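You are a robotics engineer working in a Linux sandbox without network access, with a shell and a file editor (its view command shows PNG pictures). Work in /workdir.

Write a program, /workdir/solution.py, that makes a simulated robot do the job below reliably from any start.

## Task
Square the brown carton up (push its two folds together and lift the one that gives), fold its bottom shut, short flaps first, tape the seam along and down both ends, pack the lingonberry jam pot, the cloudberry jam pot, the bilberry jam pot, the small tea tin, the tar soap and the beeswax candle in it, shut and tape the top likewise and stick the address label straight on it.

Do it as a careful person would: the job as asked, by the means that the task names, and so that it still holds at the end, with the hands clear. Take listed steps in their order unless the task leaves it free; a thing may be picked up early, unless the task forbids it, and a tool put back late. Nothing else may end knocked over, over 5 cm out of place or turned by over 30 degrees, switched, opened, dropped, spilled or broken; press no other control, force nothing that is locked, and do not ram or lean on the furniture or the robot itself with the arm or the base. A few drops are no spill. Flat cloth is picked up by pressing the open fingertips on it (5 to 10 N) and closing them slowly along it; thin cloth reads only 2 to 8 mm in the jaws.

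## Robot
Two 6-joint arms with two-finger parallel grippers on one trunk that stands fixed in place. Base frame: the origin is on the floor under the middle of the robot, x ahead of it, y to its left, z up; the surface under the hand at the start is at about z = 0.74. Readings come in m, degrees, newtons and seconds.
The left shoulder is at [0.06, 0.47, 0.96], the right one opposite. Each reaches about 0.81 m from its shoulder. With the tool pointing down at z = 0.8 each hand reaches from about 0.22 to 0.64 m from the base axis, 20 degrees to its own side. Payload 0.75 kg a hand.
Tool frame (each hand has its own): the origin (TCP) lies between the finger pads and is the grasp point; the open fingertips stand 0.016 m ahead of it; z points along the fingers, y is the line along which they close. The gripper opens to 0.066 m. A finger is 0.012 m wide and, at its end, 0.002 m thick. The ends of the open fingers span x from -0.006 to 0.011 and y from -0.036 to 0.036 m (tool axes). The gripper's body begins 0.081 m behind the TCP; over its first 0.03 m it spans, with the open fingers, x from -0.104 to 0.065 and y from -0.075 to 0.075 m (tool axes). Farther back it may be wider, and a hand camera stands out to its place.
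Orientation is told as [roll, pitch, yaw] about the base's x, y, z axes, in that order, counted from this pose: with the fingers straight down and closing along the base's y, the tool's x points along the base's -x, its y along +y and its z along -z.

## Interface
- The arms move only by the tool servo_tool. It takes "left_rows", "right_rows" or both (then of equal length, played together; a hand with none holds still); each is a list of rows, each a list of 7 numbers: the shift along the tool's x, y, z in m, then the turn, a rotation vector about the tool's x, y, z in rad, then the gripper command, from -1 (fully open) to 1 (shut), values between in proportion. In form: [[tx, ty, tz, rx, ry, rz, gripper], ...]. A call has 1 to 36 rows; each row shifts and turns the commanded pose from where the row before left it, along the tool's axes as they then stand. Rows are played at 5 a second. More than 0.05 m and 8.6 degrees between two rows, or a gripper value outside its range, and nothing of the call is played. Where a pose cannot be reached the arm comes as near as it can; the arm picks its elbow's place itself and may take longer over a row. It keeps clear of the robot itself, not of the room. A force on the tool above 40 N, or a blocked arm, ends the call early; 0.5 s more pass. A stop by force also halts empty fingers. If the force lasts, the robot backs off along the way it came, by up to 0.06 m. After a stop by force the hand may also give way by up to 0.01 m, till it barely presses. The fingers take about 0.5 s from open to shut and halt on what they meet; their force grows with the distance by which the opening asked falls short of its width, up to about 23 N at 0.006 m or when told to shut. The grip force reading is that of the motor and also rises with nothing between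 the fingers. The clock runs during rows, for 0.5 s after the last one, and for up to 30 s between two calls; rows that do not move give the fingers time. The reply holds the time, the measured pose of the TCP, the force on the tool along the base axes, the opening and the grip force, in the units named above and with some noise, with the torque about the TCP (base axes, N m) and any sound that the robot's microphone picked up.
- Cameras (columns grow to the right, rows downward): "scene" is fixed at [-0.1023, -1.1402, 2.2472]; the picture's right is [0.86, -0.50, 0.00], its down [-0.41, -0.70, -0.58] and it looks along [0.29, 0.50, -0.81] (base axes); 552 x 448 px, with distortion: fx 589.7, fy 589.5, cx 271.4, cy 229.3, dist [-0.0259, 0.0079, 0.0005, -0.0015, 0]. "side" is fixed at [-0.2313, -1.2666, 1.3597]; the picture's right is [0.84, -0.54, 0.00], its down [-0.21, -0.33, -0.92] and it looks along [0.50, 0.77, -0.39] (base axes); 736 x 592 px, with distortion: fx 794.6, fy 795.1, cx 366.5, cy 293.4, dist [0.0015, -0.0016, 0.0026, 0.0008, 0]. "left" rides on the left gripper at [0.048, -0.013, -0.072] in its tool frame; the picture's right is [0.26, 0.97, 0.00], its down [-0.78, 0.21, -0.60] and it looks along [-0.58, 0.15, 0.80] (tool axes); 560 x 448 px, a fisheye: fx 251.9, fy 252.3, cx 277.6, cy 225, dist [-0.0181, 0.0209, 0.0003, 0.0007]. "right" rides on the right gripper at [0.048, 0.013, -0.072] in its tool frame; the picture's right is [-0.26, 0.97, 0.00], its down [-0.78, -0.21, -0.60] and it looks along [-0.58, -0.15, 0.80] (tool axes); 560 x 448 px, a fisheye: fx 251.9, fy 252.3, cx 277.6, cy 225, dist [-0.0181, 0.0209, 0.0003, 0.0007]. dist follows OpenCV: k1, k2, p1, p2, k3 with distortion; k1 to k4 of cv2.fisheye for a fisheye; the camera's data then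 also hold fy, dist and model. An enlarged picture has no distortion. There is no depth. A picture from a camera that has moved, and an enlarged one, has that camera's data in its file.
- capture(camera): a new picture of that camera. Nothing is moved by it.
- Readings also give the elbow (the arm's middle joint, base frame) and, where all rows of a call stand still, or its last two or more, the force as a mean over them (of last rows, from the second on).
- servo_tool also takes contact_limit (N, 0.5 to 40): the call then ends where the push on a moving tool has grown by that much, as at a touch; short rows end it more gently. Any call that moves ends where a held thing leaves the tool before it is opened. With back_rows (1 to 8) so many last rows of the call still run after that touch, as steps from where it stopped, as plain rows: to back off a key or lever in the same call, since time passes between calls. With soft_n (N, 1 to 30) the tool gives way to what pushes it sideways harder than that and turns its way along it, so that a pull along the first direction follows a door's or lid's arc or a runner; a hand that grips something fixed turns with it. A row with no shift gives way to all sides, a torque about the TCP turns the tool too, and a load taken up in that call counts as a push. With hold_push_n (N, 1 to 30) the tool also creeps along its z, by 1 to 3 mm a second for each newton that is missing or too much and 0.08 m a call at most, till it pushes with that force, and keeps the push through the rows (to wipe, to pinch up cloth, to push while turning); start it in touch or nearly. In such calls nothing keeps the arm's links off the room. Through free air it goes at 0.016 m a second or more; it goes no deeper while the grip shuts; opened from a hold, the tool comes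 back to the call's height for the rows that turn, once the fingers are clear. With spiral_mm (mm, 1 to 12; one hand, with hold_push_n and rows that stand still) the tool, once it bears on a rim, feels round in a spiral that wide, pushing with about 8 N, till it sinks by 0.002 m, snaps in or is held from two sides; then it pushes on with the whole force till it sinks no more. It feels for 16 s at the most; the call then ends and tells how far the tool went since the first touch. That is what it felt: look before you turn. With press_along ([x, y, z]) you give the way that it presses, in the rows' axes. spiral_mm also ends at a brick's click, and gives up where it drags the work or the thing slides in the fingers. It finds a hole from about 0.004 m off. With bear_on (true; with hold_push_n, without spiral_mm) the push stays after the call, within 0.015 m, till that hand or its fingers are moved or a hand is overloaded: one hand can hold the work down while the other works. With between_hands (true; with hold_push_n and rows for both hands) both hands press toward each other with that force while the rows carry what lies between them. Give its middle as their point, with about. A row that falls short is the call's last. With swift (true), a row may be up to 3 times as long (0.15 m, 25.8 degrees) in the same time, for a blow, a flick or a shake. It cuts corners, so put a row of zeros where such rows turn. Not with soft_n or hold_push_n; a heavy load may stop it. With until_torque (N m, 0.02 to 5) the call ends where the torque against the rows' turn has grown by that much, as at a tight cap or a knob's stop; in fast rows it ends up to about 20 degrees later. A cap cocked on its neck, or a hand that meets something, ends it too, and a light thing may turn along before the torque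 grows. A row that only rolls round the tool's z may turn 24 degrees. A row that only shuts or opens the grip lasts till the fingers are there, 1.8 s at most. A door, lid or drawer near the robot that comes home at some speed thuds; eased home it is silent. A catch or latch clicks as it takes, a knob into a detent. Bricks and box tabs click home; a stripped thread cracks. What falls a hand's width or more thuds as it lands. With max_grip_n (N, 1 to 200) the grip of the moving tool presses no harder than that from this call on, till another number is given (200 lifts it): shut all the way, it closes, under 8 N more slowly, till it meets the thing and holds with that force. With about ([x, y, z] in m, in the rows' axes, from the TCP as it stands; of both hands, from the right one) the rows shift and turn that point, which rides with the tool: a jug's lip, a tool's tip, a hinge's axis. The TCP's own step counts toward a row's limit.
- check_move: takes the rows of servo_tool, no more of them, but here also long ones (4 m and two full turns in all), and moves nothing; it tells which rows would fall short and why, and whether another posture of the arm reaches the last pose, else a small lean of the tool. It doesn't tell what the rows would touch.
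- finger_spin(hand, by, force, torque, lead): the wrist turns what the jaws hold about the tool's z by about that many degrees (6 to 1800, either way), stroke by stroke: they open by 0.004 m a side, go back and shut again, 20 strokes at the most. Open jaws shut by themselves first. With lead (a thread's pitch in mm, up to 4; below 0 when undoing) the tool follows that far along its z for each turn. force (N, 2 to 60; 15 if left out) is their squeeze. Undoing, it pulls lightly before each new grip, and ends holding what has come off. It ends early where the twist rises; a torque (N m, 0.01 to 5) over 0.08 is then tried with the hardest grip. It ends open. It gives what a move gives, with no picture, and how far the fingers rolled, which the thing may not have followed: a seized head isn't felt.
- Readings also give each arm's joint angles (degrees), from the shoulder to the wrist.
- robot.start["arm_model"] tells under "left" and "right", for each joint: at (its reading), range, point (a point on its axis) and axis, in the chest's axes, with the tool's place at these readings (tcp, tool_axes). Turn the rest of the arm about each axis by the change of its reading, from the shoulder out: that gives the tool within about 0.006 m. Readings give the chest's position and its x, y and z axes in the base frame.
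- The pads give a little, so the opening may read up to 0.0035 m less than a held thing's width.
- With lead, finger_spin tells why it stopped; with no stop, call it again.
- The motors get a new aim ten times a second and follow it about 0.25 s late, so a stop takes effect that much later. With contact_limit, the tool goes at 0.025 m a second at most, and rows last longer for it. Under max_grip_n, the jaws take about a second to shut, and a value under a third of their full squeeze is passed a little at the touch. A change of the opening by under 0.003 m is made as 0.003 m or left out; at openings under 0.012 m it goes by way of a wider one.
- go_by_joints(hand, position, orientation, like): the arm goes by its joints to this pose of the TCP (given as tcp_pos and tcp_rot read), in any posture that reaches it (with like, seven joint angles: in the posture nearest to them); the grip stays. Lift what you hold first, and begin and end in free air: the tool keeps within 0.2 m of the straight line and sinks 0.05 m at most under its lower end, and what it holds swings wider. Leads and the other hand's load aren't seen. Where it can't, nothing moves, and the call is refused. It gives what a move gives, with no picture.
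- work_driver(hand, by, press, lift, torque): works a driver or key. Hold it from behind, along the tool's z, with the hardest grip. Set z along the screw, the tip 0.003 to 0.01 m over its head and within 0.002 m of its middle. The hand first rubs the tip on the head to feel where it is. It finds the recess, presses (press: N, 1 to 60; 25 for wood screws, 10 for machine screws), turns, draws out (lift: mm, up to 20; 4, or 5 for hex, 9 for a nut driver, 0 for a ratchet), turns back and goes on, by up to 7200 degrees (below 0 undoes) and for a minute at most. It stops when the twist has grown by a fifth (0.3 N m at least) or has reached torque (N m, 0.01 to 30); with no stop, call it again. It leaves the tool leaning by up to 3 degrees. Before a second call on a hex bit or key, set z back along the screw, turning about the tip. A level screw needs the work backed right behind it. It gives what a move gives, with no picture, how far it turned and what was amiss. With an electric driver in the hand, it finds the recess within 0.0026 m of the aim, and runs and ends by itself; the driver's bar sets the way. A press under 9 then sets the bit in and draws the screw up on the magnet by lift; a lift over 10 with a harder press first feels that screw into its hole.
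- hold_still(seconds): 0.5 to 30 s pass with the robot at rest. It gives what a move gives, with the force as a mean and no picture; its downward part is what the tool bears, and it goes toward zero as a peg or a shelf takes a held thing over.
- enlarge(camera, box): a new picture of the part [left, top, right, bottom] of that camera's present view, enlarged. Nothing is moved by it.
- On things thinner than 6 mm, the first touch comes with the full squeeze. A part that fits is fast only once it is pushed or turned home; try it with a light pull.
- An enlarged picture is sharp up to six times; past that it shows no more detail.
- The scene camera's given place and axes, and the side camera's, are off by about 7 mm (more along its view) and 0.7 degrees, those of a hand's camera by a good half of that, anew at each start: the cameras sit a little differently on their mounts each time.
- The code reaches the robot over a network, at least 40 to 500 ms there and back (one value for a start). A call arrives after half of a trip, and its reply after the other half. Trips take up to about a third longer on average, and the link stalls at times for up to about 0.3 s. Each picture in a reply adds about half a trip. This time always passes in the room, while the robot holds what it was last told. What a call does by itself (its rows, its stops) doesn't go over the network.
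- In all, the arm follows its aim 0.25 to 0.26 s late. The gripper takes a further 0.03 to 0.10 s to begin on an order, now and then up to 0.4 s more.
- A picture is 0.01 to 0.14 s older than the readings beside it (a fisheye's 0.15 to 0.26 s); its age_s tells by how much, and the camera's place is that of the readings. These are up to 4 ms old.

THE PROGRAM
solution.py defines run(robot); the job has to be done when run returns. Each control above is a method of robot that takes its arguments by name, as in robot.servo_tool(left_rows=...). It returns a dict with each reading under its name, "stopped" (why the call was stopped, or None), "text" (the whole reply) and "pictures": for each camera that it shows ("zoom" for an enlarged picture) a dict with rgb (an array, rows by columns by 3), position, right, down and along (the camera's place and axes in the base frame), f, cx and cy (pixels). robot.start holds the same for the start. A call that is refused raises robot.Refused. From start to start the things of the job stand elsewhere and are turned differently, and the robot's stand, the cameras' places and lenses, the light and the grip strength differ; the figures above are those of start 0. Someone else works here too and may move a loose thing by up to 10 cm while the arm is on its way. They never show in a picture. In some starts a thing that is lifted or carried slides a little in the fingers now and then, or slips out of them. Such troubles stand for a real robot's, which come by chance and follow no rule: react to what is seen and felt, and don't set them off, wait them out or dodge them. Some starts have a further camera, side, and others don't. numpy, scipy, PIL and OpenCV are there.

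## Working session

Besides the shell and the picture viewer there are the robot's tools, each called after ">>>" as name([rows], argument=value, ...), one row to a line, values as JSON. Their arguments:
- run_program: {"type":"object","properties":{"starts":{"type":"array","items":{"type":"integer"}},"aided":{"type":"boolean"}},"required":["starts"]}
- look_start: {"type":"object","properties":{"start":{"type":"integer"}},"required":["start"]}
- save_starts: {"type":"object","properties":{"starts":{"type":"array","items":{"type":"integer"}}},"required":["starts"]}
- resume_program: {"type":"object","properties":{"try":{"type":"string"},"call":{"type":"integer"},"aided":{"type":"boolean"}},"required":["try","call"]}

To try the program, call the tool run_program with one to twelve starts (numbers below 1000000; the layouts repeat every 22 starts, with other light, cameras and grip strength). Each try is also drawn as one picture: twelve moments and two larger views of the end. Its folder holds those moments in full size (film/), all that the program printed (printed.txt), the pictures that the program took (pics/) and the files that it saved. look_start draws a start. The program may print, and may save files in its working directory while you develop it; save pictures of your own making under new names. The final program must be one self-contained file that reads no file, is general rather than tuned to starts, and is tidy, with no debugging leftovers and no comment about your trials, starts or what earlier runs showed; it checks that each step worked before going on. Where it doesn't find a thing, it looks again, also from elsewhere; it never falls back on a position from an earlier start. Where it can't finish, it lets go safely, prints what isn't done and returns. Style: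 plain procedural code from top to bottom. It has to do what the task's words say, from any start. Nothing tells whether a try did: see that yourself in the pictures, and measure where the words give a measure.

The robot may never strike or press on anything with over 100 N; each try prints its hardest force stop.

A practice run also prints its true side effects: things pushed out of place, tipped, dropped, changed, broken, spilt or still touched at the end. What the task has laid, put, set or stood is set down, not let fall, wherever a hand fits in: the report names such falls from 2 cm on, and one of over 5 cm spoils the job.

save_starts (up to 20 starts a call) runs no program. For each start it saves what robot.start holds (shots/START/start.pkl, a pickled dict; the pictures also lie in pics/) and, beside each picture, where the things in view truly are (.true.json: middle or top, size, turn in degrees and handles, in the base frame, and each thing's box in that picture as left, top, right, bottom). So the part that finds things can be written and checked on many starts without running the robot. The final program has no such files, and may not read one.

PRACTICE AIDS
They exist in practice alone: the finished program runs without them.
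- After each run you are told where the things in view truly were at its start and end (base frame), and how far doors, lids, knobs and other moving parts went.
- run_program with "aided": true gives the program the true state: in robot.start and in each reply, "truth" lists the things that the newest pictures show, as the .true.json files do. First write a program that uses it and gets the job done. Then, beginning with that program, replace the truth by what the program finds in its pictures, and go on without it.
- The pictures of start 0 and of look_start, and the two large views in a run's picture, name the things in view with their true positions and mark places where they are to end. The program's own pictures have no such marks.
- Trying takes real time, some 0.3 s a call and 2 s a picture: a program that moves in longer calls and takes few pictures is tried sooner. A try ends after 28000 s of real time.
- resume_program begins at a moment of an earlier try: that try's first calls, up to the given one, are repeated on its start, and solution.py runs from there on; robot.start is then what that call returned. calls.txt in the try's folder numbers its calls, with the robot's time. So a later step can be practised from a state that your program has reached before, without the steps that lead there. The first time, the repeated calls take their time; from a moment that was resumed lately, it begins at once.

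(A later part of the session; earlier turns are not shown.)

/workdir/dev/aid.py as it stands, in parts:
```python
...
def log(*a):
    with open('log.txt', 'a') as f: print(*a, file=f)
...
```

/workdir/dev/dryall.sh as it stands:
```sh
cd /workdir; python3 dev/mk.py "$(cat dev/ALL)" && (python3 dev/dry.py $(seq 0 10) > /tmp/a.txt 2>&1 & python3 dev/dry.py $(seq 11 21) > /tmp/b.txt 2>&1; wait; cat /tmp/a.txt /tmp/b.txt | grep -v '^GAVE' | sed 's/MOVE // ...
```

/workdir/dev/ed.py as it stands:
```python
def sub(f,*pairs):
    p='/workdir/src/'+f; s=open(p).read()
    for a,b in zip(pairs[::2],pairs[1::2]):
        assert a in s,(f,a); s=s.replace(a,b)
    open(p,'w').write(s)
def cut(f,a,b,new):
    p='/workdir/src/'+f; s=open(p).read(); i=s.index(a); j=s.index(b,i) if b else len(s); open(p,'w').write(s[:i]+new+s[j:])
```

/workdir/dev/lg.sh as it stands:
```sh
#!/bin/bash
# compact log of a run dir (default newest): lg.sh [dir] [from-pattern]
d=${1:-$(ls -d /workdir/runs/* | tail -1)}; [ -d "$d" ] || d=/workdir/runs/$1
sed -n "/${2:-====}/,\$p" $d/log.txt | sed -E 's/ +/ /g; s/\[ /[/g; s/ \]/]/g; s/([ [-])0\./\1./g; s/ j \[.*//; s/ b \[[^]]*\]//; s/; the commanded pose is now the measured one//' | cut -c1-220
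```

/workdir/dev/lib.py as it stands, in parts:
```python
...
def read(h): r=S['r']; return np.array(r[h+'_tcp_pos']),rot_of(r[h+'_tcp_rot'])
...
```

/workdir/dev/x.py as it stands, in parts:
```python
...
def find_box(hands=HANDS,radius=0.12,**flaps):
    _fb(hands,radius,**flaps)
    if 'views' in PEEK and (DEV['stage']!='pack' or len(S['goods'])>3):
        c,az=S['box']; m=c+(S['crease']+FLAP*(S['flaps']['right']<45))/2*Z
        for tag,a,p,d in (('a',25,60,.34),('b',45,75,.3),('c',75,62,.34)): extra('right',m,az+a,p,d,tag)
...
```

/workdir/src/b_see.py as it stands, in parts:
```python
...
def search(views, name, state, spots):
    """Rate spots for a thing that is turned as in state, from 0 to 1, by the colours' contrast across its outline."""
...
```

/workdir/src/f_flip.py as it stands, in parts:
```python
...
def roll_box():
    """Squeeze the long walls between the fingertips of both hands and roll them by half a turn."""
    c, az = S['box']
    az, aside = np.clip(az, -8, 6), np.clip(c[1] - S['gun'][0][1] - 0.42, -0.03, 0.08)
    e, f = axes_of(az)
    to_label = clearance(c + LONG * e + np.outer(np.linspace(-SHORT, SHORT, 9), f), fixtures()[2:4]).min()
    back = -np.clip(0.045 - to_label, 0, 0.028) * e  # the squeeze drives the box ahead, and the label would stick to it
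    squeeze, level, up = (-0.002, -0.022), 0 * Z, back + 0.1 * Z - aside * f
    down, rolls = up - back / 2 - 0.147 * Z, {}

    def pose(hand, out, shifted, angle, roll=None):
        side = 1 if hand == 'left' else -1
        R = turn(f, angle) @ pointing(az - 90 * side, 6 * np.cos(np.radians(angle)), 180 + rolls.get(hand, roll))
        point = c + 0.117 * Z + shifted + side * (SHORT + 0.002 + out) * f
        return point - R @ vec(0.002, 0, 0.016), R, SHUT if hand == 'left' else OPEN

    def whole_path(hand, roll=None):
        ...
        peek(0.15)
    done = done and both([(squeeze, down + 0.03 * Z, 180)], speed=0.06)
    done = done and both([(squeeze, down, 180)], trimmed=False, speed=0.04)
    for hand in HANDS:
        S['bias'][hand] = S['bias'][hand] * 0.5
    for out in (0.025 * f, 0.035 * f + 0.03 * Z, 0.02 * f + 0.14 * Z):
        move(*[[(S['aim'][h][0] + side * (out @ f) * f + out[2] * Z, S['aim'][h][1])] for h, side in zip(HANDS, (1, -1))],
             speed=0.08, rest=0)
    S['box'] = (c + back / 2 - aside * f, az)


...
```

View /workdir/runs/115_start115/film.png

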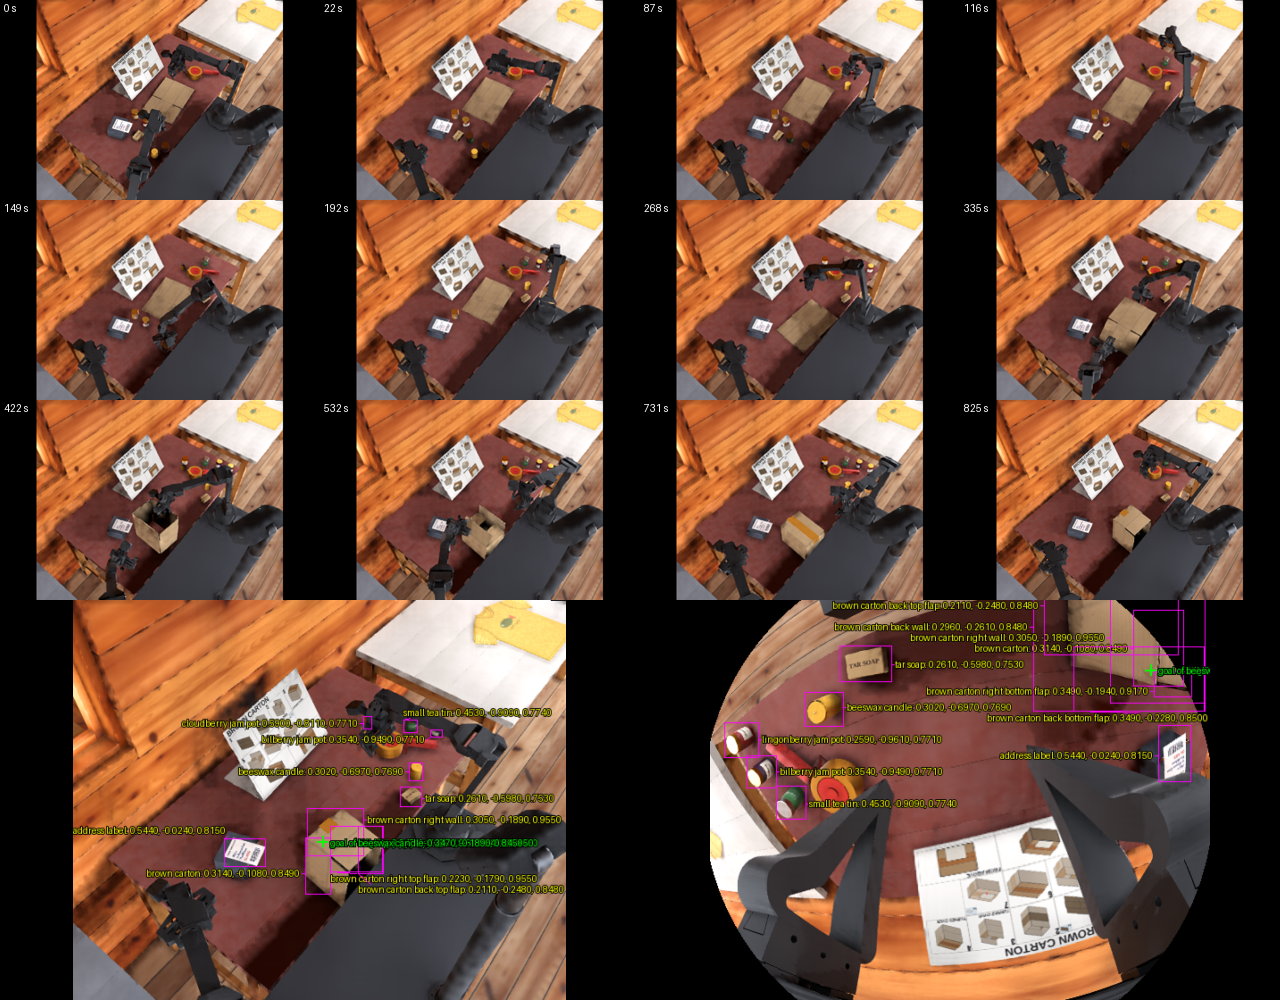

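```bash
cd /workdir; grep -n -i -E "body|trunk" src/*.py | cut -c1-200; sed -n '/^def choose_places/,$p' src/c_goods.py; python3 - <<'EOF'
import glob,re,os
import numpy as np
R=[]
for d in sorted(glob.glob('/workdir/runs/099_start*')+glob.glob('/workdir/runs/1[01]*_start*')):
    try: t=open(d+'/log.txt').read()
    except: continue
    i=t.find('rolls {')
    if i<0: continue
    pre=re.findall(r'ERR find_box.* at \[(.*?)\] (\S+)',t[:i])
    P=[np.array(m.split(),float) for m in re.findall(r'both:\d+ [lr] p \[(.*?)\]',t[i:])[:22]]
    post=re.search(r'ERR find_box.* at \[(.*?)\] (\S+)',t[i:])
    if not pre: continue
    xs=[(P[k][0]+P[k+1][0])/2 for k in range(8,20,2)]
    R.append((min(xs[1:3]),os.path.basename(d),int(d.split('start')[1])%22,pre[-1],np.round(xs,3),post and post.groups()))
for r in sorted(R,key=lambda r:r[0])[:14]: print(*r[1:])
EOF
```

```text
def choose_places():
    """Where the carton is popped open and where the box stands: in both arms' reach and clear of what must stay."""
    edge, gun_y = S['table'][0], S['gun'][0][1]
    fixed, y = fixtures(), max(-0.18, gun_y + 0.38)
    far_edge = np.array([(0.123, s, TABLE) for s in np.arange(-0.27, 0.23, 0.02)])
    for x in np.arange(np.clip(S['carton'][0][0], edge + 0.12, max(0.4, edge + 0.12)), 0.305, -0.005):
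        if clearance(far_edge + vec(x, y, 0), fixed).min() > 0.025:
            break
    S['pop place'] = (vec(x, y, TABLE), -87.0)
    for x in np.arange(max(0.37, edge + 0.112), edge + 0.11, -0.01):
        roomy = clearance(vec(x + 0.14, -0.125, TABLE)[None], fixed)[0] > 0.05
        if roomy:
            break
    S['box place'] = (vec(x, -0.115 + 0.5 * max(x - 0.38, 0 if roomy else -0.04), TABLE), -5.0)
    S['packing place'] = (vec(max(0.37, x), -0.25, TABLE), -2.0)
    x = min(x, max(0.362, edge + 0.075))  # the left arm must reach lower for the top; the full box may overhang a little
    for x in np.arange(x, min(x, max(0.32, edge + 0.075)) - 0.001, -0.005):
        c = vec(x, -0.115 + 0.5 * max(0, x - 0.34), TABLE)
        if min(room_for(pose, fixed) for pose in left_flap_path(c + 0.013 * X, -5, LOW)) > 0.018:
            break
    S['top place'] = (c, -5.0)
115_start115 5 (' 0.283 -0.117', '-5') [0.282 0.276 0.282 0.277 0.272 0.279] (' 0.276 -0.197', '-5')
114_start112 2 (' 0.296 -0.14 ', '-5') [0.294 0.291 0.296 0.292 0.289 0.298] (' 0.282 -0.168', '-2')
114_start110 0 (' 0.308 -0.129', '-3') [0.306 0.302 0.306 0.302 0.301 0.308] (' 0.288 -0.196', '-1')
114_start108 20 (' 0.311 -0.124', '-4') [0.308 0.306 0.308 0.304 0.303 0.309] (' 0.283 -0.195', '-2')
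115_start114 4 (' 0.321 -0.119', '-7') [0.318 0.312 0.318 0.316 0.312 0.32 ] (' 0.302 -0.164', '-4')
115_start109 21 (' 0.32  -0.122', '-2') [0.318 0.316 0.321 0.317 0.314 0.322] (' 0.296 -0.188', '7')
115_start119 9 (' 0.32  -0.115', '-1') [0.322 0.316 0.322 0.318 0.316 0.324] (' 0.304 -0.148', '-2')
115_start110 0 (' 0.327 -0.122', '-3') [0.324 0.32  0.324 0.323 0.321 0.328] (' 0.303 -0.188', '4')
114_start107 19 (' 0.328 -0.122', '-5') [0.324 0.321 0.324 0.322 0.319 0.326] (' 0.301 -0.187', '-2')
099_start68 2 (' 0.33  -0.124', '-7') [0.326 0.322 0.327 0.324 0.321 0.329] (' 0.308 -0.172', '-6')
115_start113 3 (' 0.325 -0.116', '-1') [0.326 0.322 0.327 0.324 0.32  0.327] (' 0.301 -0.184', '5')
101_start90 2 (' 0.329 -0.128', '-6') [0.328 0.322 0.328 0.324 0.322 0.328] (' 0.302 -0.172', '0')
100_start68 2 (' 0.332 -0.123', '-7') [0.33  0.324 0.33  0.325 0.322 0.33 ] (' 0.31  -0.173', '-7')
101_start93 5 (' 0.335 -0.125', '-7') [0.329 0.326 0.328 0.325 0.325 0.33 ] (' 0.307 -0.192', '-6')
```

```bash
cd /workdir && python3 - <<'EOF'
import glob,re,os
import numpy as np
for run in ('100','101','102','114','115'):
  out=[]
  for d in sorted(glob.glob(f'/workdir/runs/{run}_start*')):
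    t=open(d+'/log.txt').read(); o=[]
    for m in re.finditer(r'==== *tape_seam',t):
        pre=re.findall(r'ERR find_box.* at \[(.*?)\] (\S+)',t[:m.start()]); post=re.search(r'ERR find_box.* at \[(.*?)\] (\S+)',t[m.start():])
        if pre and post: a,b=float(pre[-1][0].split()[0]),float(post[1].split()[0]); o.append('%.0f%+.0f'%(1000*a,1000*(b-a)))
    out.append('/'.join(o))
  print(run,' '.join(out))
EOF
sed -n '/^def tape_wall/,/^def tape_seam/p' src/e_tape.py; bash dev/lg.sh 115_start115 '==== *tape_seam' | cut -c1-150 | sed -n '14,75p' | grep -v -E "travel|detour"
```

```text
100 332+0/332-1 373-1/358-5 434-1 383+0/382+0 380-1/382-12 422-2/403-4 377-1/377-1  372-1/384-2 377-7/372-3
101 427+0 376-1/382-2 385-1/386-5 373+0/383-2 328+1 374-1/380-1 335+0/349-1 421-3/399-3 392-3/384-3 376-5/386-5
102 424-2/400-6 383-1 381+0/382-2 372-1/380-4 414+0/396+0  373-3/349-1 381+0/387-2 373-5/378-3 374-7
114 373-13/387+14 364-3/381-8 371-2/390+13 329-1/379-1 317-6/372-8 316-21 313-5/380+0 358+2/382-1 297-1/338-3 
115 366+0/398-1 323-3/385-3 328-1/379+0 329-4/382+0 321+0/353-2 295-12 377+0/405-2 372-1/385-4 368-2/383-4 322-2/381-2
def tape_wall(side, left, lean):
    """A gun that has swivelled in the fingers has its roller farther right than the readings say."""
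    for farther, up, steps in ((0, -0.016, 5), (0.032, -0.014, 6), (0.06, -0.016, 6), (0.004, -0.023, 7), (0.036, -0.023, 7),
                               (0.004, -0.006, 7), (0.05, -0.006, 7)):
        if not holding_gun():
            break
        taken = press_on_wall(side, left + farther, up + 0.004 * (side < 0), lean, steps)
        peek_roller()
        log('wall', side, taken, lean, farther)
        if taken:
            return
    raise GiveUp('the tape does not take on an end wall')


def find_seam(along, left, push):
    """Press the roller on the lid, left of the seam, and draw it to the right till the tape takes.

    Pressed and drawn to the left, the gun would swivel in the fingers."""
    f = heading(S['box'][1] + 90)
    for onward, farther in ((0, 0), (0.005, 0.025), (0.011, 0.005), (0.011, 0.05)):
        settle_gun(roller_pose(along - onward, left + farther, 0.03, 10))
        ripped()
        press_down('right', push, 0 * Z, rest=10)
        peek_roller()
        sunk = min(roller_place()[2] - 0.008, -0.002)
        for step in range(11 if holding_gun() else 0):
            press_down('right', push, -0.005 * f)
            if ripped():
                log('   top found', step, (roller_place() * 1000).round())
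                return
            if roller_place()[2] < sunk:  # it has rolled over the box's end
                along *= 0.78
                break
        let_up('right', 0.03)
    raise GiveUp('the tape does not take on the seam')


def roll_along(to, push):
    """Roll over the lid with a steady push till the tape has taken at to. Where it doesn't, seek the seam anew."""
    e = heading(S['box'][1])
    for _ in range(6):
        press_down('right', push, 0 * Z, rest=6)
        along, left, level = roller_place()
        taken, up, track = along, level, [1, along]
        while along > taken - 0.032 and not (along < -0.085 and up < level - 0.007):
            press_down('right', push, -0.012 * e, speed=0.04)
            (along, across, up), count = roller_place(), ripped()
            log('   top at', (roller_place() * 1000).round(), count)
            taken, left = (along, across) if count else (taken, left)
            if taken < to:
                return
            track.append(along)
            if along > track[-3] - 0.008:  # something is in its way
                break
            trim('right', free=e, gain=0.4)
        if taken < to + 0.012:
            return
        peek_roller()
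        let_up('right', 0.03)
        find_seam(max(taken - 0.025, -0.096), left + 0.02, push)
        if roller_place()[0] < to:
            return
    raise GiveUp('the tape does not take all along the seam')


def cut_tape():
    """Tip the gun forward on the near wall till its blade cuts, and draw it away."""
    wall, across, up = roller_place()
    for off in (0.007, 0.001, -0.005):
        go('right', *[roller_pose(wall - off - out, across, up - 0.012, lean) for lean, out in ((45, 0), (32, 0), (24, 0.002), (16, 0.001))],
           roller_pose(wall - 0.04, across, -0.03, 25), speed=0.04, rate=15)
        log('cut low', 'snap' in S['heard'])
        go('right', roller_pose(wall - 0.04, across, 0.07, 15), speed=0.06, rate=20)
        log('cut', 'snap' in S['heard'])
        if 'snap' in S['heard']:
            return
        go('right', roller_pose(wall - 0.04, across, up - 0.012, 45), speed=0.06, rate=20)
    raise GiveUp('the tape is not cut')


def shows_tape(height):
    """Look whether there is tape over the box's middle at that height."""
    c, az = S['box']
    view = look_at('right', c + height / 2 * Z, az + 45, 60, 0.34)
    points = c + height * Z + grid(np.arange(-0.06, 0.061, 0.01), np.arange(-0.06, 0.061, 0.005)) @ axes_of(az)
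    return pixels(in_sight(view, 'orange'), project(view, points)).mean() > 0.12


def tape_seam():
[293] t598 settle_gun:2022 r p [.444 -.145 1.106] e [0 1 5] [0 0 0] F [-2 0 -1] gap 22
[294] t599 settle_gun:2022 r p [.442 -.145 1.1] e [-1 1 -1] [0 0 0] F [2 0 0] gap 22
 roller read [141. 8. -17.]
[295] t600 press_on_wall:2042 r p [.436 -.145 1.087] e [5 -1 -13] [-1 1 0] F [12 5 -1] gap 22
[296] t602 press_on_wall:2042 r p [.432 -.143 1.096] e [5 0 -5] [0 0 0] F [10 4 -5] gap 22
[297] t603 press_on_wall:2042 r p [.427 -.143 1.101] e [5 0 0] [0 0 0] F [11 5 -2] gap 22
[298] t604 press_on_wall:2042 r p [.421 -.143 1.101] e [5 0 0] [0 0 0] F [12 6 -1] gap 22
[299] t605 press_on_wall:2042 r p [.418 -.144 1.1] e [6 -1 0] [0 0 0] F [13 6 -2] gap 22
[300] t606 press_on_wall:2042 r p [.415 -.146 1.101] e [8 -4 1] [0 -1 0] F [14 5 -2] gap 22
[301] t607 press_on_wall:2042 r p [.413 -.147 1.102] e [11 -5 1] [0 -1 0] F [14 4 -2] gap 22
[302] t608 press_on_wall:2042 r p [.411 -.145 1.102] e [14 -4 1] [0 -1 0] F [15 4 -2] gap 22
[303] !! ['heard: rip']
[303] t610 press_on_wall:2042 r p [.408 -.145 1.101] e [16 -4 1] [0 -1 0] F [14 5 -2] gap 22
 roller read [112. 5. -15.]
wall 1 True 8 0
wall at .0054591736191527684 .004599089317987999
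[304] t612 tape_seam:2161 r p [.405 -.139 1.156] e [0 6 5] [1 1 0] F [-9 -5 -10] gap 22
[305] t614 settle_gun:2022 r p [.383 -.129 1.147] e [7 8 0] [0 2 0] F [11 6 0] gap 22
[306] t615 settle_gun:2022 r p [.376 -.136 1.148] e [0 1 1] [0 0 0] F [11 7 1] gap 22
[307] !! ['heard: rip']
[307] t618 press_down:247 r p [.373 -.138 1.128] e [-3 -1 -19] [1 -1 0] F [7 4 4] gap 22
 roller read [82. 11. 11.]
[308] t619 press_down:247 r p [.372 -.142 1.128] e [-3 0 0] [1 -1 0] F [7 5 3] gap 22
 top found 0 [82. 7. 11.]
 roller read [82. 7. 11.]
[309] t621 press_down:247 r p [.372 -.143 1.128] e [-4 0 0] [1 -1 0] F [6 5 3] gap 22
[310] t622 press_down:247 r p [.363 -.145 1.128] e [-1 -3 0] [1 -2 0] F [8 3 4] gap 22
 top at [76. 4. 11.] 0
[311] !! ['heard: rip']
[311] t623 press_down:247 r p [.352 -.142 1.128] e [0 -2 0] [1 -1 0] F [7 3 4] gap 22
 top at [62. 6. 11.] 1
[312] !! ['heard: rip']
[312] t625 press_down:247 r p [.339 -.14 1.128] e [0 0 0] [0 -1 0] F [8 5 4] gap 22
 top at [48. 6. 11.] 1
[313] t626 press_down:247 r p [.327 -.138 1.128] e [-1 1 0] [0 0 0] F [8 4 5] gap 22
 top at [34. 5. 11.] 0
[314] !! ['heard: rip']
[314] t627 press_down:247 r p [.315 -.137 1.128] e [0 0 0] [0 0 0] F [8 4 4] gap 22
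 top at [22. 5. 11.] 1
 roller read [22. 5. 11.]
[315] t629 let_up:255 l p [.23 -.118 .929] e [0 1 -54] [2 1 0] F [1 -4 -6] gap 0
[316] t631 move_hold:1771 l p [.249 -.052 .955] e [0 -3 21] [-2 -1 0] F [0 0 3] gap 0
[317] t632 hold_lid:1765 l p [.249 -.051 .935] e [-1 -3 21] [-2 -1 0] F [0 -1 4] gap 0
[318] t634 press_down:247 l p [.25 -.057 .922] e [0 -8 8] [-4 -1 0] F [-2 5 15] gap 0
[319] t636 press_down:247 r p [.314 -.138 1.128] e [-1 -1 0] [0 0 0] F [5 3 3] gap 22
[320] !! ['heard: rip']
[320] t638 press_down:247 r p [.303 -.136 1.128] e [-1 0 0] [0 0 0] F [7 4 4] gap 22
 top at [9. 5. 11.] 1
[321] t639 press_down:247 r p [.291 -.134 1.127] e [-1 1 0] [0 0 0] F [6 5 2] gap 22
 top at [-2. 5. 11.] 0
[322] !! ['heard: rip']
[322] t640 press_down:247 r p [.279 -.135 1.127] e [-1 -1 0] [0 -1 0] F [5 2 7] gap 22
 top at [-12. 5. 11.] 1
[323] !! ['heard: rip']
[323] t642 press_down:247 r p [.267 -.133 1.127] e [-1 0 0] [0 -1 0] F [6 3 6] gap 22
 top at [-24. 6. 11.] 1
[324] t643 press_down:247 r p [.255 -.131 1.127] e [-1 0 0] [0 -1 0] F [4 4 7] gap 22
 top at [-37. 5. 11.] 0
[325] !! ['heard: rip']
[325] t644 press_down:247 r p [.243 -.13 1.127] e [-1 0 0] [0 0 0] F [5 3 8] gap 22
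 top at [-49. 6. 11.] 1
[326] !! ['heard: rip']
```

```bash
cd /workdir && cat > /tmp/e1.py <<'EOF'
exec(open('/workdir/dev/ed.py').read())
sub('f_flip.py',"""    squeeze, level, up = (-0.002, -0.022), 0 * Z, back + 0.1 * Z - aside * f
""","""    carried = max(0, 0.325 - c[0]) * e - aside * f  # so that the flaps swing clear of the robot's platform
    squeeze, level, up = (-0.002, -0.022), 0 * Z, back + 0.1 * Z + carried
""","S['box'] = (c + back / 2 - aside * f, az)","S['box'] = (c + back / 2 + carried, az)")
EOF
python3 /tmp/e1.py; bash dev/dryall.sh 2>&1 | grep -c "cpu"; for s in 110 114 106; do echo $s; grep -A1 "limit at" runs/115_start$s/log.txt | cut -c1-130 | grep -v limit; done; grep -c "left the tool" runs/115_start*/log.txt | cut -d: -f2 | tr '\n' ' '; cat dev/er.sh; for d in runs/115_start*; do grep -E "^wall -?1 False|TILT|blocked" $d/log.txt | cut -c1-50 | sed "s|^|${d#*start} |"; done
```

```text
22
110
[192] t350 fold_over:1653 r p [ 0.396 -0.245  0.892] e [0 0 0] [0 0 0] b [0 0 0] F [4 5 4] gap 66 j [ 45  34  82 -25  96 -38]
114
[194] t368 fold_over:1653 r p [ 0.331 -0.268  0.889] e [0 0 0] [0 0 0] b [0 0 0] F [2 4 2] gap 66 j [ 51  22 103 -26  86 -38]
106
0 0 0 0 1 0 0 0 0 0 #!/bin/bash
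# er.sh rundir [from] [to]: finder errors and events
sed -n "/${2:-====}/,/${3:-==== end}/p" /workdir/runs/$1/log.txt | grep -E '====|ERR|^   (box|tube|supports|toppled|stuck|label left)|!!|LOW E|GAVE|Error|^wall|^cut|label plan|LABEL' | grep -v -E "heard: (rip|snap)'" | sed -E "s/^   (box|tube) \[.*\] ([0-9.]+)$/s\2/; s/ +/ /g; s/\[ /[/g; s/ \]/]/g; s/([ [s-])0\./\1./g; s/ERR find_//; s/ERR //; s/ cpu [01]$//; s/ [0-9:]{8}$//; s/; the commanded.*//; s/ tilt 90//" | cut -c1-260 | tr '\n' '|' | sed 's/|====/\n==/g'; echo
106   ERR find_good tar  -1,-2,+0.2 TILT 90 cpu 0
106 wall 1 False 8 0
106   ERR find_good tar  -2,-0,+0.1 TILT 90 cpu 0
106   ERR find_good tar  -3,+0,+0.3 TILT 90 cpu 0
106   ERR find_good tar  -2,-1,-0.4 TILT 90 cpu 0
110 wall 1 False 8 0
114 wall 1 False 8 0
114 wall 1 False 8 0
119 wall 1 False 8 0
119 wall 1 False 8 0
```

```bash
cd /workdir && sed -n '/^def fold_over/,/^def stand_up/p' src/d_carton.py | head -75; for d in runs/114_start* runs/115_start*; do echo "${d#*/} $(grep 'fold_over:' $d/log.txt | grep ' r p' | sed -E 's/.* e (\[[^]]*\]).* F (\[[^]]*\]).*/\2/; s/ +/ /g' | tr '\n' ' ') $(sed -n '/==== *square_up/,/==== *stand_up/p' $d/log.txt | grep -c 'limit at')"; done | cut -c1-200
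```

```text
def fold_over():
    """Fold the walls well past square, so that they spring back to it."""
    O, az = S['carton']
    ex = heading(az)
    stop = tip_at(O - 0.116 * ex, pointing(az, 44))
    travel('left', raised(stop, 0.08), stop)
    stop = raised(stop, touch_down('left', stop))
    if O[1] > FOLDING_Y + 0.012:
        go('left', stop)
        stop = (stop[0] + (O[1] - FOLDING_Y + 0.01) * ex, *stop[1:])
        go('left', stop, speed=0.06)
        O = O + ((tip('left') - O) @ ex + 0.108) * ex
    go('left', raised(stop, -0.006))
    first = max(17, S['wall angle'] + 3)
    start = fold_pose(O, az, first, 0)
    travel('right', (start[0] + 0.04 * ex + 0.08 * Z, *start[1:]), *[fold_pose(O, az, angle, 0) for angle in (first, 90, 135)])
    go('right', (start[0] + 0.03 * ex + 0.01 * Z, *start[1:]))
    trim('right')
    feel('right', start, -ex, -0.012, 0.04)
    O = O + ((tool('right')[0] - start[0]) @ ex - 0.002) * ex
    stop = tip('left')
    for angle in [a for a in (24, 32, 42, 52, 62, 72, 82) if a > first + 3]:
        spoke = sloping(ex, angle - 10)
        push = spoke @ S['now']['right_force']  # the fold sticks to the fingers, so a wrong radius is not fought
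        trim('right', free=spoke if push > 8 else None, gain=0.7)
        S['bias']['right'][:3] += max(0, push - 13) / 1500 * spoke
        O, stop = O + ((tip('left') - stop) @ ex) * ex, tip('left')
        go('right', fold_pose(O, az, angle - 4, 0), fold_pose(O, az, angle, 0), speed=0.06)
    S['carton'], S['wall angle'], S['bias']['right'] = (O, az), 90, S['bias']['right'] * 0.3
    for squeeze in (0.016, 0.012, 0.008, 0.004):  # pressed on the table, the carton stays without the left hand
        if go('right', fold_pose(O, az, 90, squeeze - 0.006), fold_pose(O, az, 94, squeeze), speed=0.06):
            break
    shift('left', 0.05 * Z - 0.03 * ex, 0.13 * Z - 0.09 * ex, 0.18 * Z - 0.16 * ex)
    S['bias']['right'] = np.zeros(6)
    go('right', *[fold_pose(O, az, a, squeeze - 0.002) for a in range(95, 121, 5)],
       *[fold_pose(O, az, a, squeeze - 0.006) for a in (125, 130, 135, 138)], speed=0.06, rest=25)
    peek_carton()
    go('right', *[fold_pose(O, az, a, 0.002) for a in range(135, 80, -10)], speed=0.07, rest=0)
    shift('right', 0.02 * (Z + ex), 0.08 * (Z + ex))


def square_up():
    """Pop the carton open and fold it over till its walls rest about square."""
    for height in (0.0043, 0.0035, 0.0053, 0.0043, 0.0065, 0.002, 0.004):
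        place_carton()
        pop_open(height)
        find_tube()
        if S['wall angle'] > 7:
            break
        park('left')
    else:
        raise GiveUp('the carton does not give')
    for _ in range(3):
        fold_over()
        find_tube()
        if S['wall angle'] > 72:
            return
    raise GiveUp('the carton does not stay square')


def lift_tube(c, box_az):
    """Pinch the upper wall of the lying tube through its bottom end and stand the tube bottom up."""
    O, az = S['carton']
    ex, ey = axes_of(az)
    pinch = (O + 0.153 * sloping(ex, S['wall angle']) + 0.007 * Z - 0.052 * ey, pointing(az + 90, 13, 90))
    before = (pinch[0] - 0.105 * ey + 0.006 * Z, pointing(az + 90, 15, 90), OPEN)
    put = (c - SHORT * heading(box_az + 90) + (HIGH + 0.003) * Z, pointing(box_az))
    carry = [raised(pinch, 0.11), (put[0] + vec(0.05, -0.05, 0.1), pointing(az + 90, 90, 90)), raised(put, 0.04)]
    travel('right', raised(before, 0.08), before, pinch, *carry, put)
    go('right', before)
    trim('right')
    go('right', pinch, speed=0.08)
    go('right', (*raised(pinch, 0.012), SHUT), speed=0.02, rest=3)
    held = go('right', *carry, speed=0.1, rate=30)
    if held:
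114_start104 [-7 0 2] [ 3 -1 4] [ 3 -6 -6] [ 0 -6 -5] [ -2 -10 -3] [ -2 -11 2] [ -4 -14 8] [-6 -8 5] [-8 -8 0] [4 6 3] [-3 -5 2] [ 0 -1 2] [10 10 -2] [10 7 0]  1
114_start105 [-6 1 1] [ 2 -1 4] [ 4 -4 -6] [-2 -6 -6] [ -2 -10 -2] [ -6 -13 4] [ -4 -10 6] [-6 -6 0] [-8 -8 0] [-10 -10 16] [-4 -7 8] [ 8 7 -3] [ 8 5 -2]  0
114_start106 [-9 0 2] [ 2 -1 4] [ 7 -4 -6] [ 0 -6 -4] [-2 -9 -4] [ -3 -10 1] [ -6 -11 8] [-5 -7 2] [-7 -8 0] [5 6 3] [ -9 -10 2] [-4 -7 2] [ 9 9 -3] [10 6 -2]  1
114_start107 [-7 0 2] [2 0 5] [ 0 -7 -5] [-1 -9 -6] [ -3 -12 -2] [ -6 -16 6] [ -5 -10 9] [-6 -8 1] [-7 -8 2] [-11 -15 17] [-5 -6 8] [ 7 8 -2] [ 8 7 -1]  0
114_start108 [-7 1 2] [1 0 4] [ 0 -7 -6] [-2 -8 -4] [ -5 -13 0] [ -6 -13 5] [ -6 -10 8] [-5 -6 0] [-6 -8 0] [-10 -11 15] [-6 -7 9] [ 7 8 -2] [ 8 5 -2]  0
114_start109 [-6 1 0] [2 0 4] [ 4 -4 -6] [-2 -8 -6] [-2 -9 -2] [ -2 -13 4] [ -5 -11 8] [-6 -7 -1] [-7 -8 0] [-12 -12 17] [-4 -6 8] [ 8 7 -2] [ 9 5 -1]  0
114_start110 [-7 1 1] [1 0 3] [ 0 -4 -6] [ 0 -7 -4] [-1 -8 -2] [ -5 -13 4] [ -6 -10 7] [-7 -6 0] [-7 -8 0] [-2 0 1] [ -8 -10 3] [-6 -6 2] [ 8 8 -2] [ 9 6 -1]  1
114_start111 [-7 1 1] [2 0 4] [-2 -3 -7] [-2 -8 -5] [ -4 -10 -2] [ -4 -12 4] [ -8 -12 8] [-8 -8 1] [-6 -8 -1] [-11 -12 17] [-6 -9 7] [ 9 8 -2] [ 9 6 -2]  0
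114_start112 [-7 1 0] [3 0 5] [-2 -8 -7] [ -4 -10 -5] [ -4 -15 0] [ -6 -18 7] [ -7 -12 8] [-7 -9 0] [ -7 -10 0] [5 8 4] [-6 -9 8] [-5 -7 2] [ 8 10 -2] [ 8 6 -1]  1
114_start113 [-8 2 1] [ 3 -1 4] [ 2 -5 -6] [ 2 -6 -2] [-2 -9 -3] [ -5 -12 2] [-5 -9 4] [-7 -8 2] [-6 -7 0] [-12 -14 16] [-6 -9 5] [ 9 9 -2] [ 9 7 -1]  0
115_start106 [-8 0 1] [1 0 4] [ 0 -4 -7] [ 2 -6 -6] [-4 -9 -2] [ -2 -11 1] [ -8 -10 8] [-7 -8 2] [ -7 -10 0] [-10 -12 15] [ 3 3 10] [10 8 -3] [11 6 -2]  0
115_start109 [-7 0 2] [1 0 3] [ 2 -4 -7] [-1 -7 -6] [-2 -7 -3] [ -4 -11 2] [-5 -8 5] [-6 -7 2] [-8 -9 0] [-11 -13 15] [-5 -6 9] [ 8 8 -2] [ 8 5 -1]  0
115_start110 [-6 0 2] [ 2 -1 3] [ 0 -6 -7] [-2 -7 -5] [ -3 -11 -2] [ -4 -12 5] [ -4 -10 8] [-7 -8 3] [-7 -8 1] [4 5 4] [ -9 -10 4] [-6 -7 3] [ 8 8 -2] [9 6 0]  1
115_start113 [-8 0 2] [ 2 -1 5] [ 5 -4 -6] [-1 -7 -5] [ -3 -10 -2] [ -5 -12 3] [ -7 -11 6] [-7 -8 0] [-4 -5 0] [-11 -10 22] [-6 -8 4] [ 8 9 -3] [ 9 6 -2]  0
115_start114 [-7 1 3] [1 0 3] [ 8 -5 -4] [ 0 -9 -4] [ 3 -12 2] [ -3 -13 4] [ 0 -8 4] [-5 -8 4] [-7 -8 0] [2 4 2] [-6 -9 3] [-4 -6 2] [ 8 8 -2] [ 9 6 -1]  1
115_start115 [-6 0 2] [ 2 -1 5] [ 1 -6 -6] [ 0 -9 -4] [ 0 -13 -1] [ -1 -12 4] [ -3 -10 6] [-6 -7 1] [-6 -8 0] [2 3 2] [ -8 -10 3] [-3 -6 2] [ 7 7 -1] [ 7 6 -2]  1
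115_start116 [-7 1 1] [0 0 4] [ 2 -4 -6] [ 0 -5 -5] [-2 -8 -2] [ -3 -12 2] [-6 -9 6] [-6 -7 0] [-8 -8 0] [-12 -12 16] [-7 -8 6] [10 8 -4] [ 9 7 -1]  0
115_start117 [-6 0 2] [0 0 5] [-1 -6 -6] [ 0 -8 -5] [ -3 -11 -2] [ -4 -13 4] [ -8 -10 7] [-5 -6 0] [-5 -7 0] [-10 -12 15] [-3 -5 6] [ 7 8 -3] [ 8 6 -2]  0
115_start118 [-7 0 2] [ 0 -1 4] [ 0 -5 -7] [ 1 -6 -6] [-2 -9 -2] [ -2 -13 4] [ -4 -10 7] [-7 -8 1] [-7 -9 0] [-4 -5 18] [ -7 -10 7] [ 9 9 -2] [ 7 5 -2]  0
115_start119 [-6 2 2] [ 0 -1 3] [ 1 -4 -6] [ 2 -6 -5] [-2 -9 -2] [ -4 -12 3] [ -8 -10 7] [-7 -7 0] [-8 -8 0] [-11 -10 15] [-5 -7 10] [ 8 7 -3] [8 6 0]  0
```

```bash
cd /workdir && cat > /tmp/e1.py <<'EOF'
exec(open('/workdir/dev/ed.py').read())
sub('d_carton.py',"for squeeze in (0.016, 0.012, 0.008, 0.004):","for squeeze in (0.0135, 0.011, 0.008, 0.004):")
EOF
python3 /tmp/e1.py; PEEK= python3 dev/mk.py "$(cat dev/ALL)"; rm -rf src_116; cp -r src src_116
```

```text
(no output)
```

>>> run_program(starts=[115,120,121,122,123,124,125,126,127,128,129,130], aided=true)

```text
start 115: the program ran to its end; ended at 1615 s after 806 calls; force stops 0; side effects: none; picture: runs/116_start115/film.png
truly, at the start (base frame, m): lingonberry jam pot middle [0.462, -0.162, 0.771], turned -124.0 degrees; brown carton inside top [0.414, -0.359, 0.818], turned -82.0 degrees; cloudberry jam pot middle [0.561, -0.165, 0.771], turned -90.0 degrees; bilberry jam pot middle [0.244, -0.092, 0.771], turned -14.0 degrees; small tea tin middle [0.365, -0.082, 0.774], turned -54.0 degrees; tar soap middle [0.44, -0.055, 0.753], turned 93.0 degrees; beeswax candle middle [0.272, -0.015, 0.769], turned -156.0 degrees; address label middle [0.544, -0.024, 0.815], turned -70.0 degrees; brown carton left bottom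 flap middle [0.37, -0.334, 0.748], turned to 0.0 degrees (shut 90.0, open 0.0); brown carton front bottom flap middle [0.37, -0.365, 0.742], turned to 0.0 degrees (shut 90.0, open 0.0); brown carton left wall middle [0.452, -0.323, 0.748], turned to 2.0 degrees (shut 90.0, open 0.0); brown carton back bottom flap middle [0.39, -0.513, 0.751], turned to 0.0 degrees (shut 90.0, open 0.0); brown carton back wall middle [0.475, -0.502, 0.751], turned to 178.0 degrees (shut 90.0, open 0.0); label feeder middle [0.568, -0.015, 0.777], turned -70.0 degrees; brown carton right bottom flap middle [0.398, -0.542, 0.744], turned to -0.0 degrees (shut 90.0, open 0.0); brown carton right wall middle [0.479, -0.532, 0.744], turned to 2.0 degrees (shut 90.0, open 0.0)
truly, at the end (base frame, m): brown carton middle [0.332, -0.188, 0.79], turned 1.0 degrees; lingonberry jam pot middle [0.401, -0.295, 0.779], turned 160.0 degrees; brown carton inside top [0.333, -0.265, 0.748], turned 1.0 degrees; cloudberry jam pot middle [0.269, -0.296, 0.779], turned 87.0 degrees; bilberry jam pot middle [0.4, -0.235, 0.779], turned -88.0 degrees; small tea tin middle [0.256, -0.231, 0.781], turned 31.0 degrees; tar soap middle [0.331, -0.235, 0.756], turned -89.0 degrees; beeswax candle middle [0.334, -0.293, 0.772], turned -131.0 degrees; address label middle [0.336, -0.261, 0.84], turned -90.0 degrees; brown carton back top flap middle [0.34, -0.303, 0.838], turned to 90.3 degrees (shut 90.0, open 0.0); brown carton back wall middle [0.341, -0.342, 0.79], turned to 92.5 degrees (shut 90.0, open 0.0); brown carton right top flap middle [0.405, -0.265, 0.834], turned to 90.0 degrees (shut 90.0, open 0.0); brown carton left top flap middle [0.268, -0.265, 0.834], turned to 90.0 degrees (shut 90.0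, open 0.0); brown carton front top flap middle [0.332, -0.226, 0.838], turned to 90.2 degrees (shut 90.0, open 0.0); brown carton right wall middle [0.443, -0.263, 0.79], turned to 87.5 degrees (shut 90.0, open 0.0); brown carton back bottom flap middle [0.34, -0.303, 0.742], turned to 90.0 degrees (shut 90.0, open 0.0)
truly, parts that move: brown carton left bottom flap turns from 90 (shut) to 0 (open) degrees: 0 at the start, 0 to 107.4 on the way, 89.7 at the end; brown carton front bottom flap turns from 90 (shut) to 0 (open) degrees: 0 at the start, -3 to 90.3 on the way, 90 at the end; brown carton left wall turns from 90 (shut) to 0 (open) degrees: 2 at the start, 2 to 100.9 on the way, 87.5 at the end; brown carton back bottom flap turns from 90 (shut) to 0 (open) degrees: 0 at the start, -4.1 to 90.3 on the way, 90 at the end; brown carton back wall turns from 90 (shut) to 0 (open) degrees: 178 at the start, 45 to 178 on the way, 92.5 at the end; brown carton right bottom flap turns from 90 (shut) to 0 (open) degrees: -0 at the start, -0 to 109 on the way, 89.7 at the end; brown carton right wall turns from 90 (shut) to 0 (open) degrees: 2 at the start, 2 to 135 on the way, 87.5 at the end; brown carton back top flap turns from 90 (shut) to 0 (open) degrees: 0 at the start, -8.2 to 90.3 on the way, 90.3 at the end

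start 120: the program ran to its end; ended at 1404 s after 753 calls; force stops 0; side effects: none; picture: runs/116_start120/film.png
truly, at the start (base frame, m): brown carton middle [0.468, -0.327, 0.742], turned -92.0 degrees; lingonberry jam pot middle [0.441, -0.063, 0.771], turned 91.0 degrees; brown carton inside top [0.426, -0.326, 0.818], turned -92.0 degrees; cloudberry jam pot middle [0.511, -0.127, 0.771], turned -101.0 degrees; bilberry jam pot middle [0.44, 0.072, 0.771], turned 144.0 degrees; small tea tin middle [0.35, -0.033, 0.774], turned 145.0 degrees; tar soap middle [0.348, -0.129, 0.753], turned -102.0 degrees; beeswax candle middle [0.351, 0.092, 0.769], turned -152.0 degrees; address label middle [0.618, -0.112, 0.815], turned -84.0 degrees; brown carton left bottom flap middle [0.387, -0.294, 0.748], turned to 0.0 degrees (shut 90.0, open 0.0); brown carton front bottom flap middle [0.382, -0.324, 0.742], turned to 0.0 degrees (shut 90.0, open 0.0); brown carton back bottom flap middle [0.377, -0.474, 0.751], turned to 0.0 degrees (shut 90.0, open 0.0); label feeder middle [0.643, -0.109, 0.777], turned -84.0 degrees; brown carton left wall middle [0.469, -0.297, 0.748], turned to 2.0 degrees (shut 90.0, open 0.0); brown carton right bottom flap middle [0.38, -0.504, 0.744], turned to -0.0 degrees (shut 90.0, open 0.0); brown carton back wall middle [0.464, -0.477, 0.751], turned to 178.0 degrees (shut 90.0, open 0.0)
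truly, at the end (base frame, m): brown carton middle [0.359, -0.19, 0.79], turned 0.0 degrees; lingonberry jam pot middle [0.429, -0.297, 0.779], turned 123.0 degrees; brown carton inside top [0.36, -0.267, 0.748], turned 0.0 degrees; cloudberry jam pot middle [0.287, -0.299, 0.779], turned -93.0 degrees; bilberry jam pot middle [0.428, -0.236, 0.779], turned 156.0 degrees; small tea tin middle [0.284, -0.234, 0.781], turned -58.0 degrees; tar soap middle [0.36, -0.237, 0.756], turned 89.0 degrees; beeswax candle middle [0.36, -0.299, 0.772], turned -126.0 degrees; address label middle [0.361, -0.269, 0.84], turned -88.0 degrees; brown carton back top flap middle [0.366, -0.306, 0.838], turned to 90.3 degrees (shut 90.0, open 0.0); brown carton back wall middle [0.367, -0.344, 0.79], turned to 92.5 degrees (shut 90.0, open 0.0); brown carton left top flap middle [0.294, -0.266, 0.834], turned to 90.0 degrees (shut 90.0, open 0.0); brown carton right top flap middle [0.432, -0.268, 0.834], turned to 90.0 degrees (shut 90.0, open 0.0); brown carton front top flap middle [0.359, -0.228, 0.838], turned to 90.2 degrees (shut 90.0, open 0.0); brown carton left wall middle [0.256, -0.268, 0.79], turned to 87.5 degrees (shut 90.0, open 0.0); brown carton right wall middle [0.47, -0.266, 0.79], turned to 87.5 degrees (shut 90.0, open 0.0)
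truly, parts that move: brown carton left bottom flap turns from 90 (shut) to 0 (open) degrees: 0 at the start, 0 to 100.2 on the way, 89.7 at the end; brown carton front bottom flap turns from 90 (shut) to 0 (open) degrees: 0 at the start, -0.9 to 90.3 on the way, 90 at the end; brown carton back bottom flap turns from 90 (shut) to 0 (open) degrees: 0 at the start, -6.8 to 90.3 on the way, 90 at the end; brown carton left wall turns from 90 (shut) to 0 (open) degrees: 2 at the start, 2 to 98.6 on the way, 87.5 at the end; brown carton right bottom flap turns from 90 (shut) to 0 (open) degrees: -0 at the start, -0 to 107.4 on the way, 89.7 at the end; brown carton back wall turns from 90 (shut) to 0 (open) degrees: 178 at the start, 45 to 178 on the way, 92.5 at the end; brown carton right wall turns from 90 (shut) to 0 (open) degrees: 2 at the start, 2 to 135 on the way, 87.5 at the end; brown carton back top flap turns from 90 (shut) to 0 (open) degrees: 0 at the start, -5.7 to 90.3 on the way, 90.3 at the end

start 121: the program ran to its end; ended at 1471 s after 773 calls; force stops 0; side effects: none; picture: runs/116_start121/film.png
truly, at the start (base frame, m): brown carton middle [0.463, -0.125, 0.742], turned -96.0 degrees; lingonberry jam pot middle [0.582, 0.04, 0.771], turned -177.0 degrees; brown carton inside top [0.422, -0.121, 0.818], turned -96.0 degrees; cloudberry jam pot middle [0.36, 0.078, 0.771], turned 178.0 degrees; bilberry jam pot middle [0.352, 0.171, 0.771], turned 70.0 degrees; small tea tin middle [0.45, 0.185, 0.774], turned -1.0 degrees; tar soap middle [0.494, 0.282, 0.753], turned -86.0 degrees; beeswax candle middle [0.452, 0.042, 0.769], turned -46.0 degrees; address label middle [0.626, 0.159, 0.815], turned -93.0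 degrees; brown carton left bottom flap middle [0.384, -0.087, 0.748], turned to 0.0 degrees (shut 90.0, open 0.0); brown carton front bottom flap middle [0.377, -0.117, 0.742], turned to 0.0 degrees (shut 90.0, open 0.0); brown carton back bottom flap middle [0.363, -0.266, 0.751], turned to 0.0 degrees (shut 90.0, open 0.0); brown carton left wall middle [0.466, -0.095, 0.748], turned to 2.0 degrees (shut 90.0, open 0.0); brown carton right bottom flap middle [0.364, -0.296, 0.744], turned to -0.0 degrees (shut 90.0, open 0.0); brown carton back wall middle [0.449, -0.274, 0.751], turned to 178.0 degrees (shut 90.0, open 0.0); brown carton right wall middle [0.446, -0.305, 0.744], turned to 2.0 degrees (shut 90.0, open 0.0)
truly, at the end (base frame, m): brown carton middle [0.389, -0.036, 0.79], turned -8.0 degrees; lingonberry jam pot middle [0.439, -0.149, 0.779], turned 27.0 degrees; brown carton inside top [0.378, -0.112, 0.748], turned -8.0 degrees; cloudberry jam pot middle [0.303, -0.134, 0.779], turned 46.0 degrees; bilberry jam pot middle [0.452, -0.089, 0.779], turned 166.0 degrees; small tea tin middle [0.31, -0.066, 0.781], turned 73.0 degrees; tar soap middle [0.382, -0.083, 0.756], turned -98.0 degrees; beeswax candle middle [0.372, -0.142, 0.772], turned -9.0 degrees; address label middle [0.38, -0.113, 0.84], turned -98.0 degrees; red tape gun middle [0.496, -0.516, 0.769], turned -16.0 degrees; brown carton back top flap middle [0.379, -0.151, 0.838], turned to 90.3 degrees (shut 90.0, open 0.0); brown carton back wall middle [0.374, -0.189, 0.79], turned to 92.5 degrees (shut 90.0, open 0.0); brown carton right top flap middle [0.449, -0.124, 0.834], turned to 90.0 degrees (shut 90.0, open 0.0); brown carton left top flap middle [0.314, -0.101, 0.834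], turned to 90.0 degrees (shut 90.0, open 0.0); label feeder middle [0.652, 0.158, 0.777], turned -93.0 degrees; brown carton back bottom flap middle [0.379, -0.151, 0.742], turned to 90.0 degrees (shut 90.0, open 0.0)
truly, parts that move: brown carton left bottom flap turns from 90 (shut) to 0 (open) degrees: 0 at the start, 0 to 104 on the way, 89.7 at the end; brown carton front bottom flap turns from 90 (shut) to 0 (open) degrees: 0 at the start, -2.1 to 90.3 on the way, 90 at the end; brown carton back bottom flap turns from 90 (shut) to 0 (open) degrees: 0 at the start, -7.3 to 90.3 on the way, 90 at the end; brown carton left wall turns from 90 (shut) to 0 (open) degrees: 2 at the start, 2 to 100.5 on the way, 87.5 at the end; brown carton right bottom flap turns from 90 (shut) to 0 (open) degrees: -0 at the start, -1.9 to 109.8 on the way, 89.7 at the end; brown carton back wall turns from 90 (shut) to 0 (open) degrees: 178 at the start, 45 to 178 on the way, 92.5 at the end; brown carton right wall turns from 90 (shut) to 0 (open) degrees: 2 at the start, 2 to 135 on the way, 87.5 at the end; brown carton right top flap turns from 90 (shut) to 0 (open) degrees: -0 at the start, -0.1 to 102.6 on the way, 90 at the end

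start 122: the program ran to its end; ended at 1664 s after 796 calls; force stops 0; side effects: none; picture: runs/116_start122/film.png
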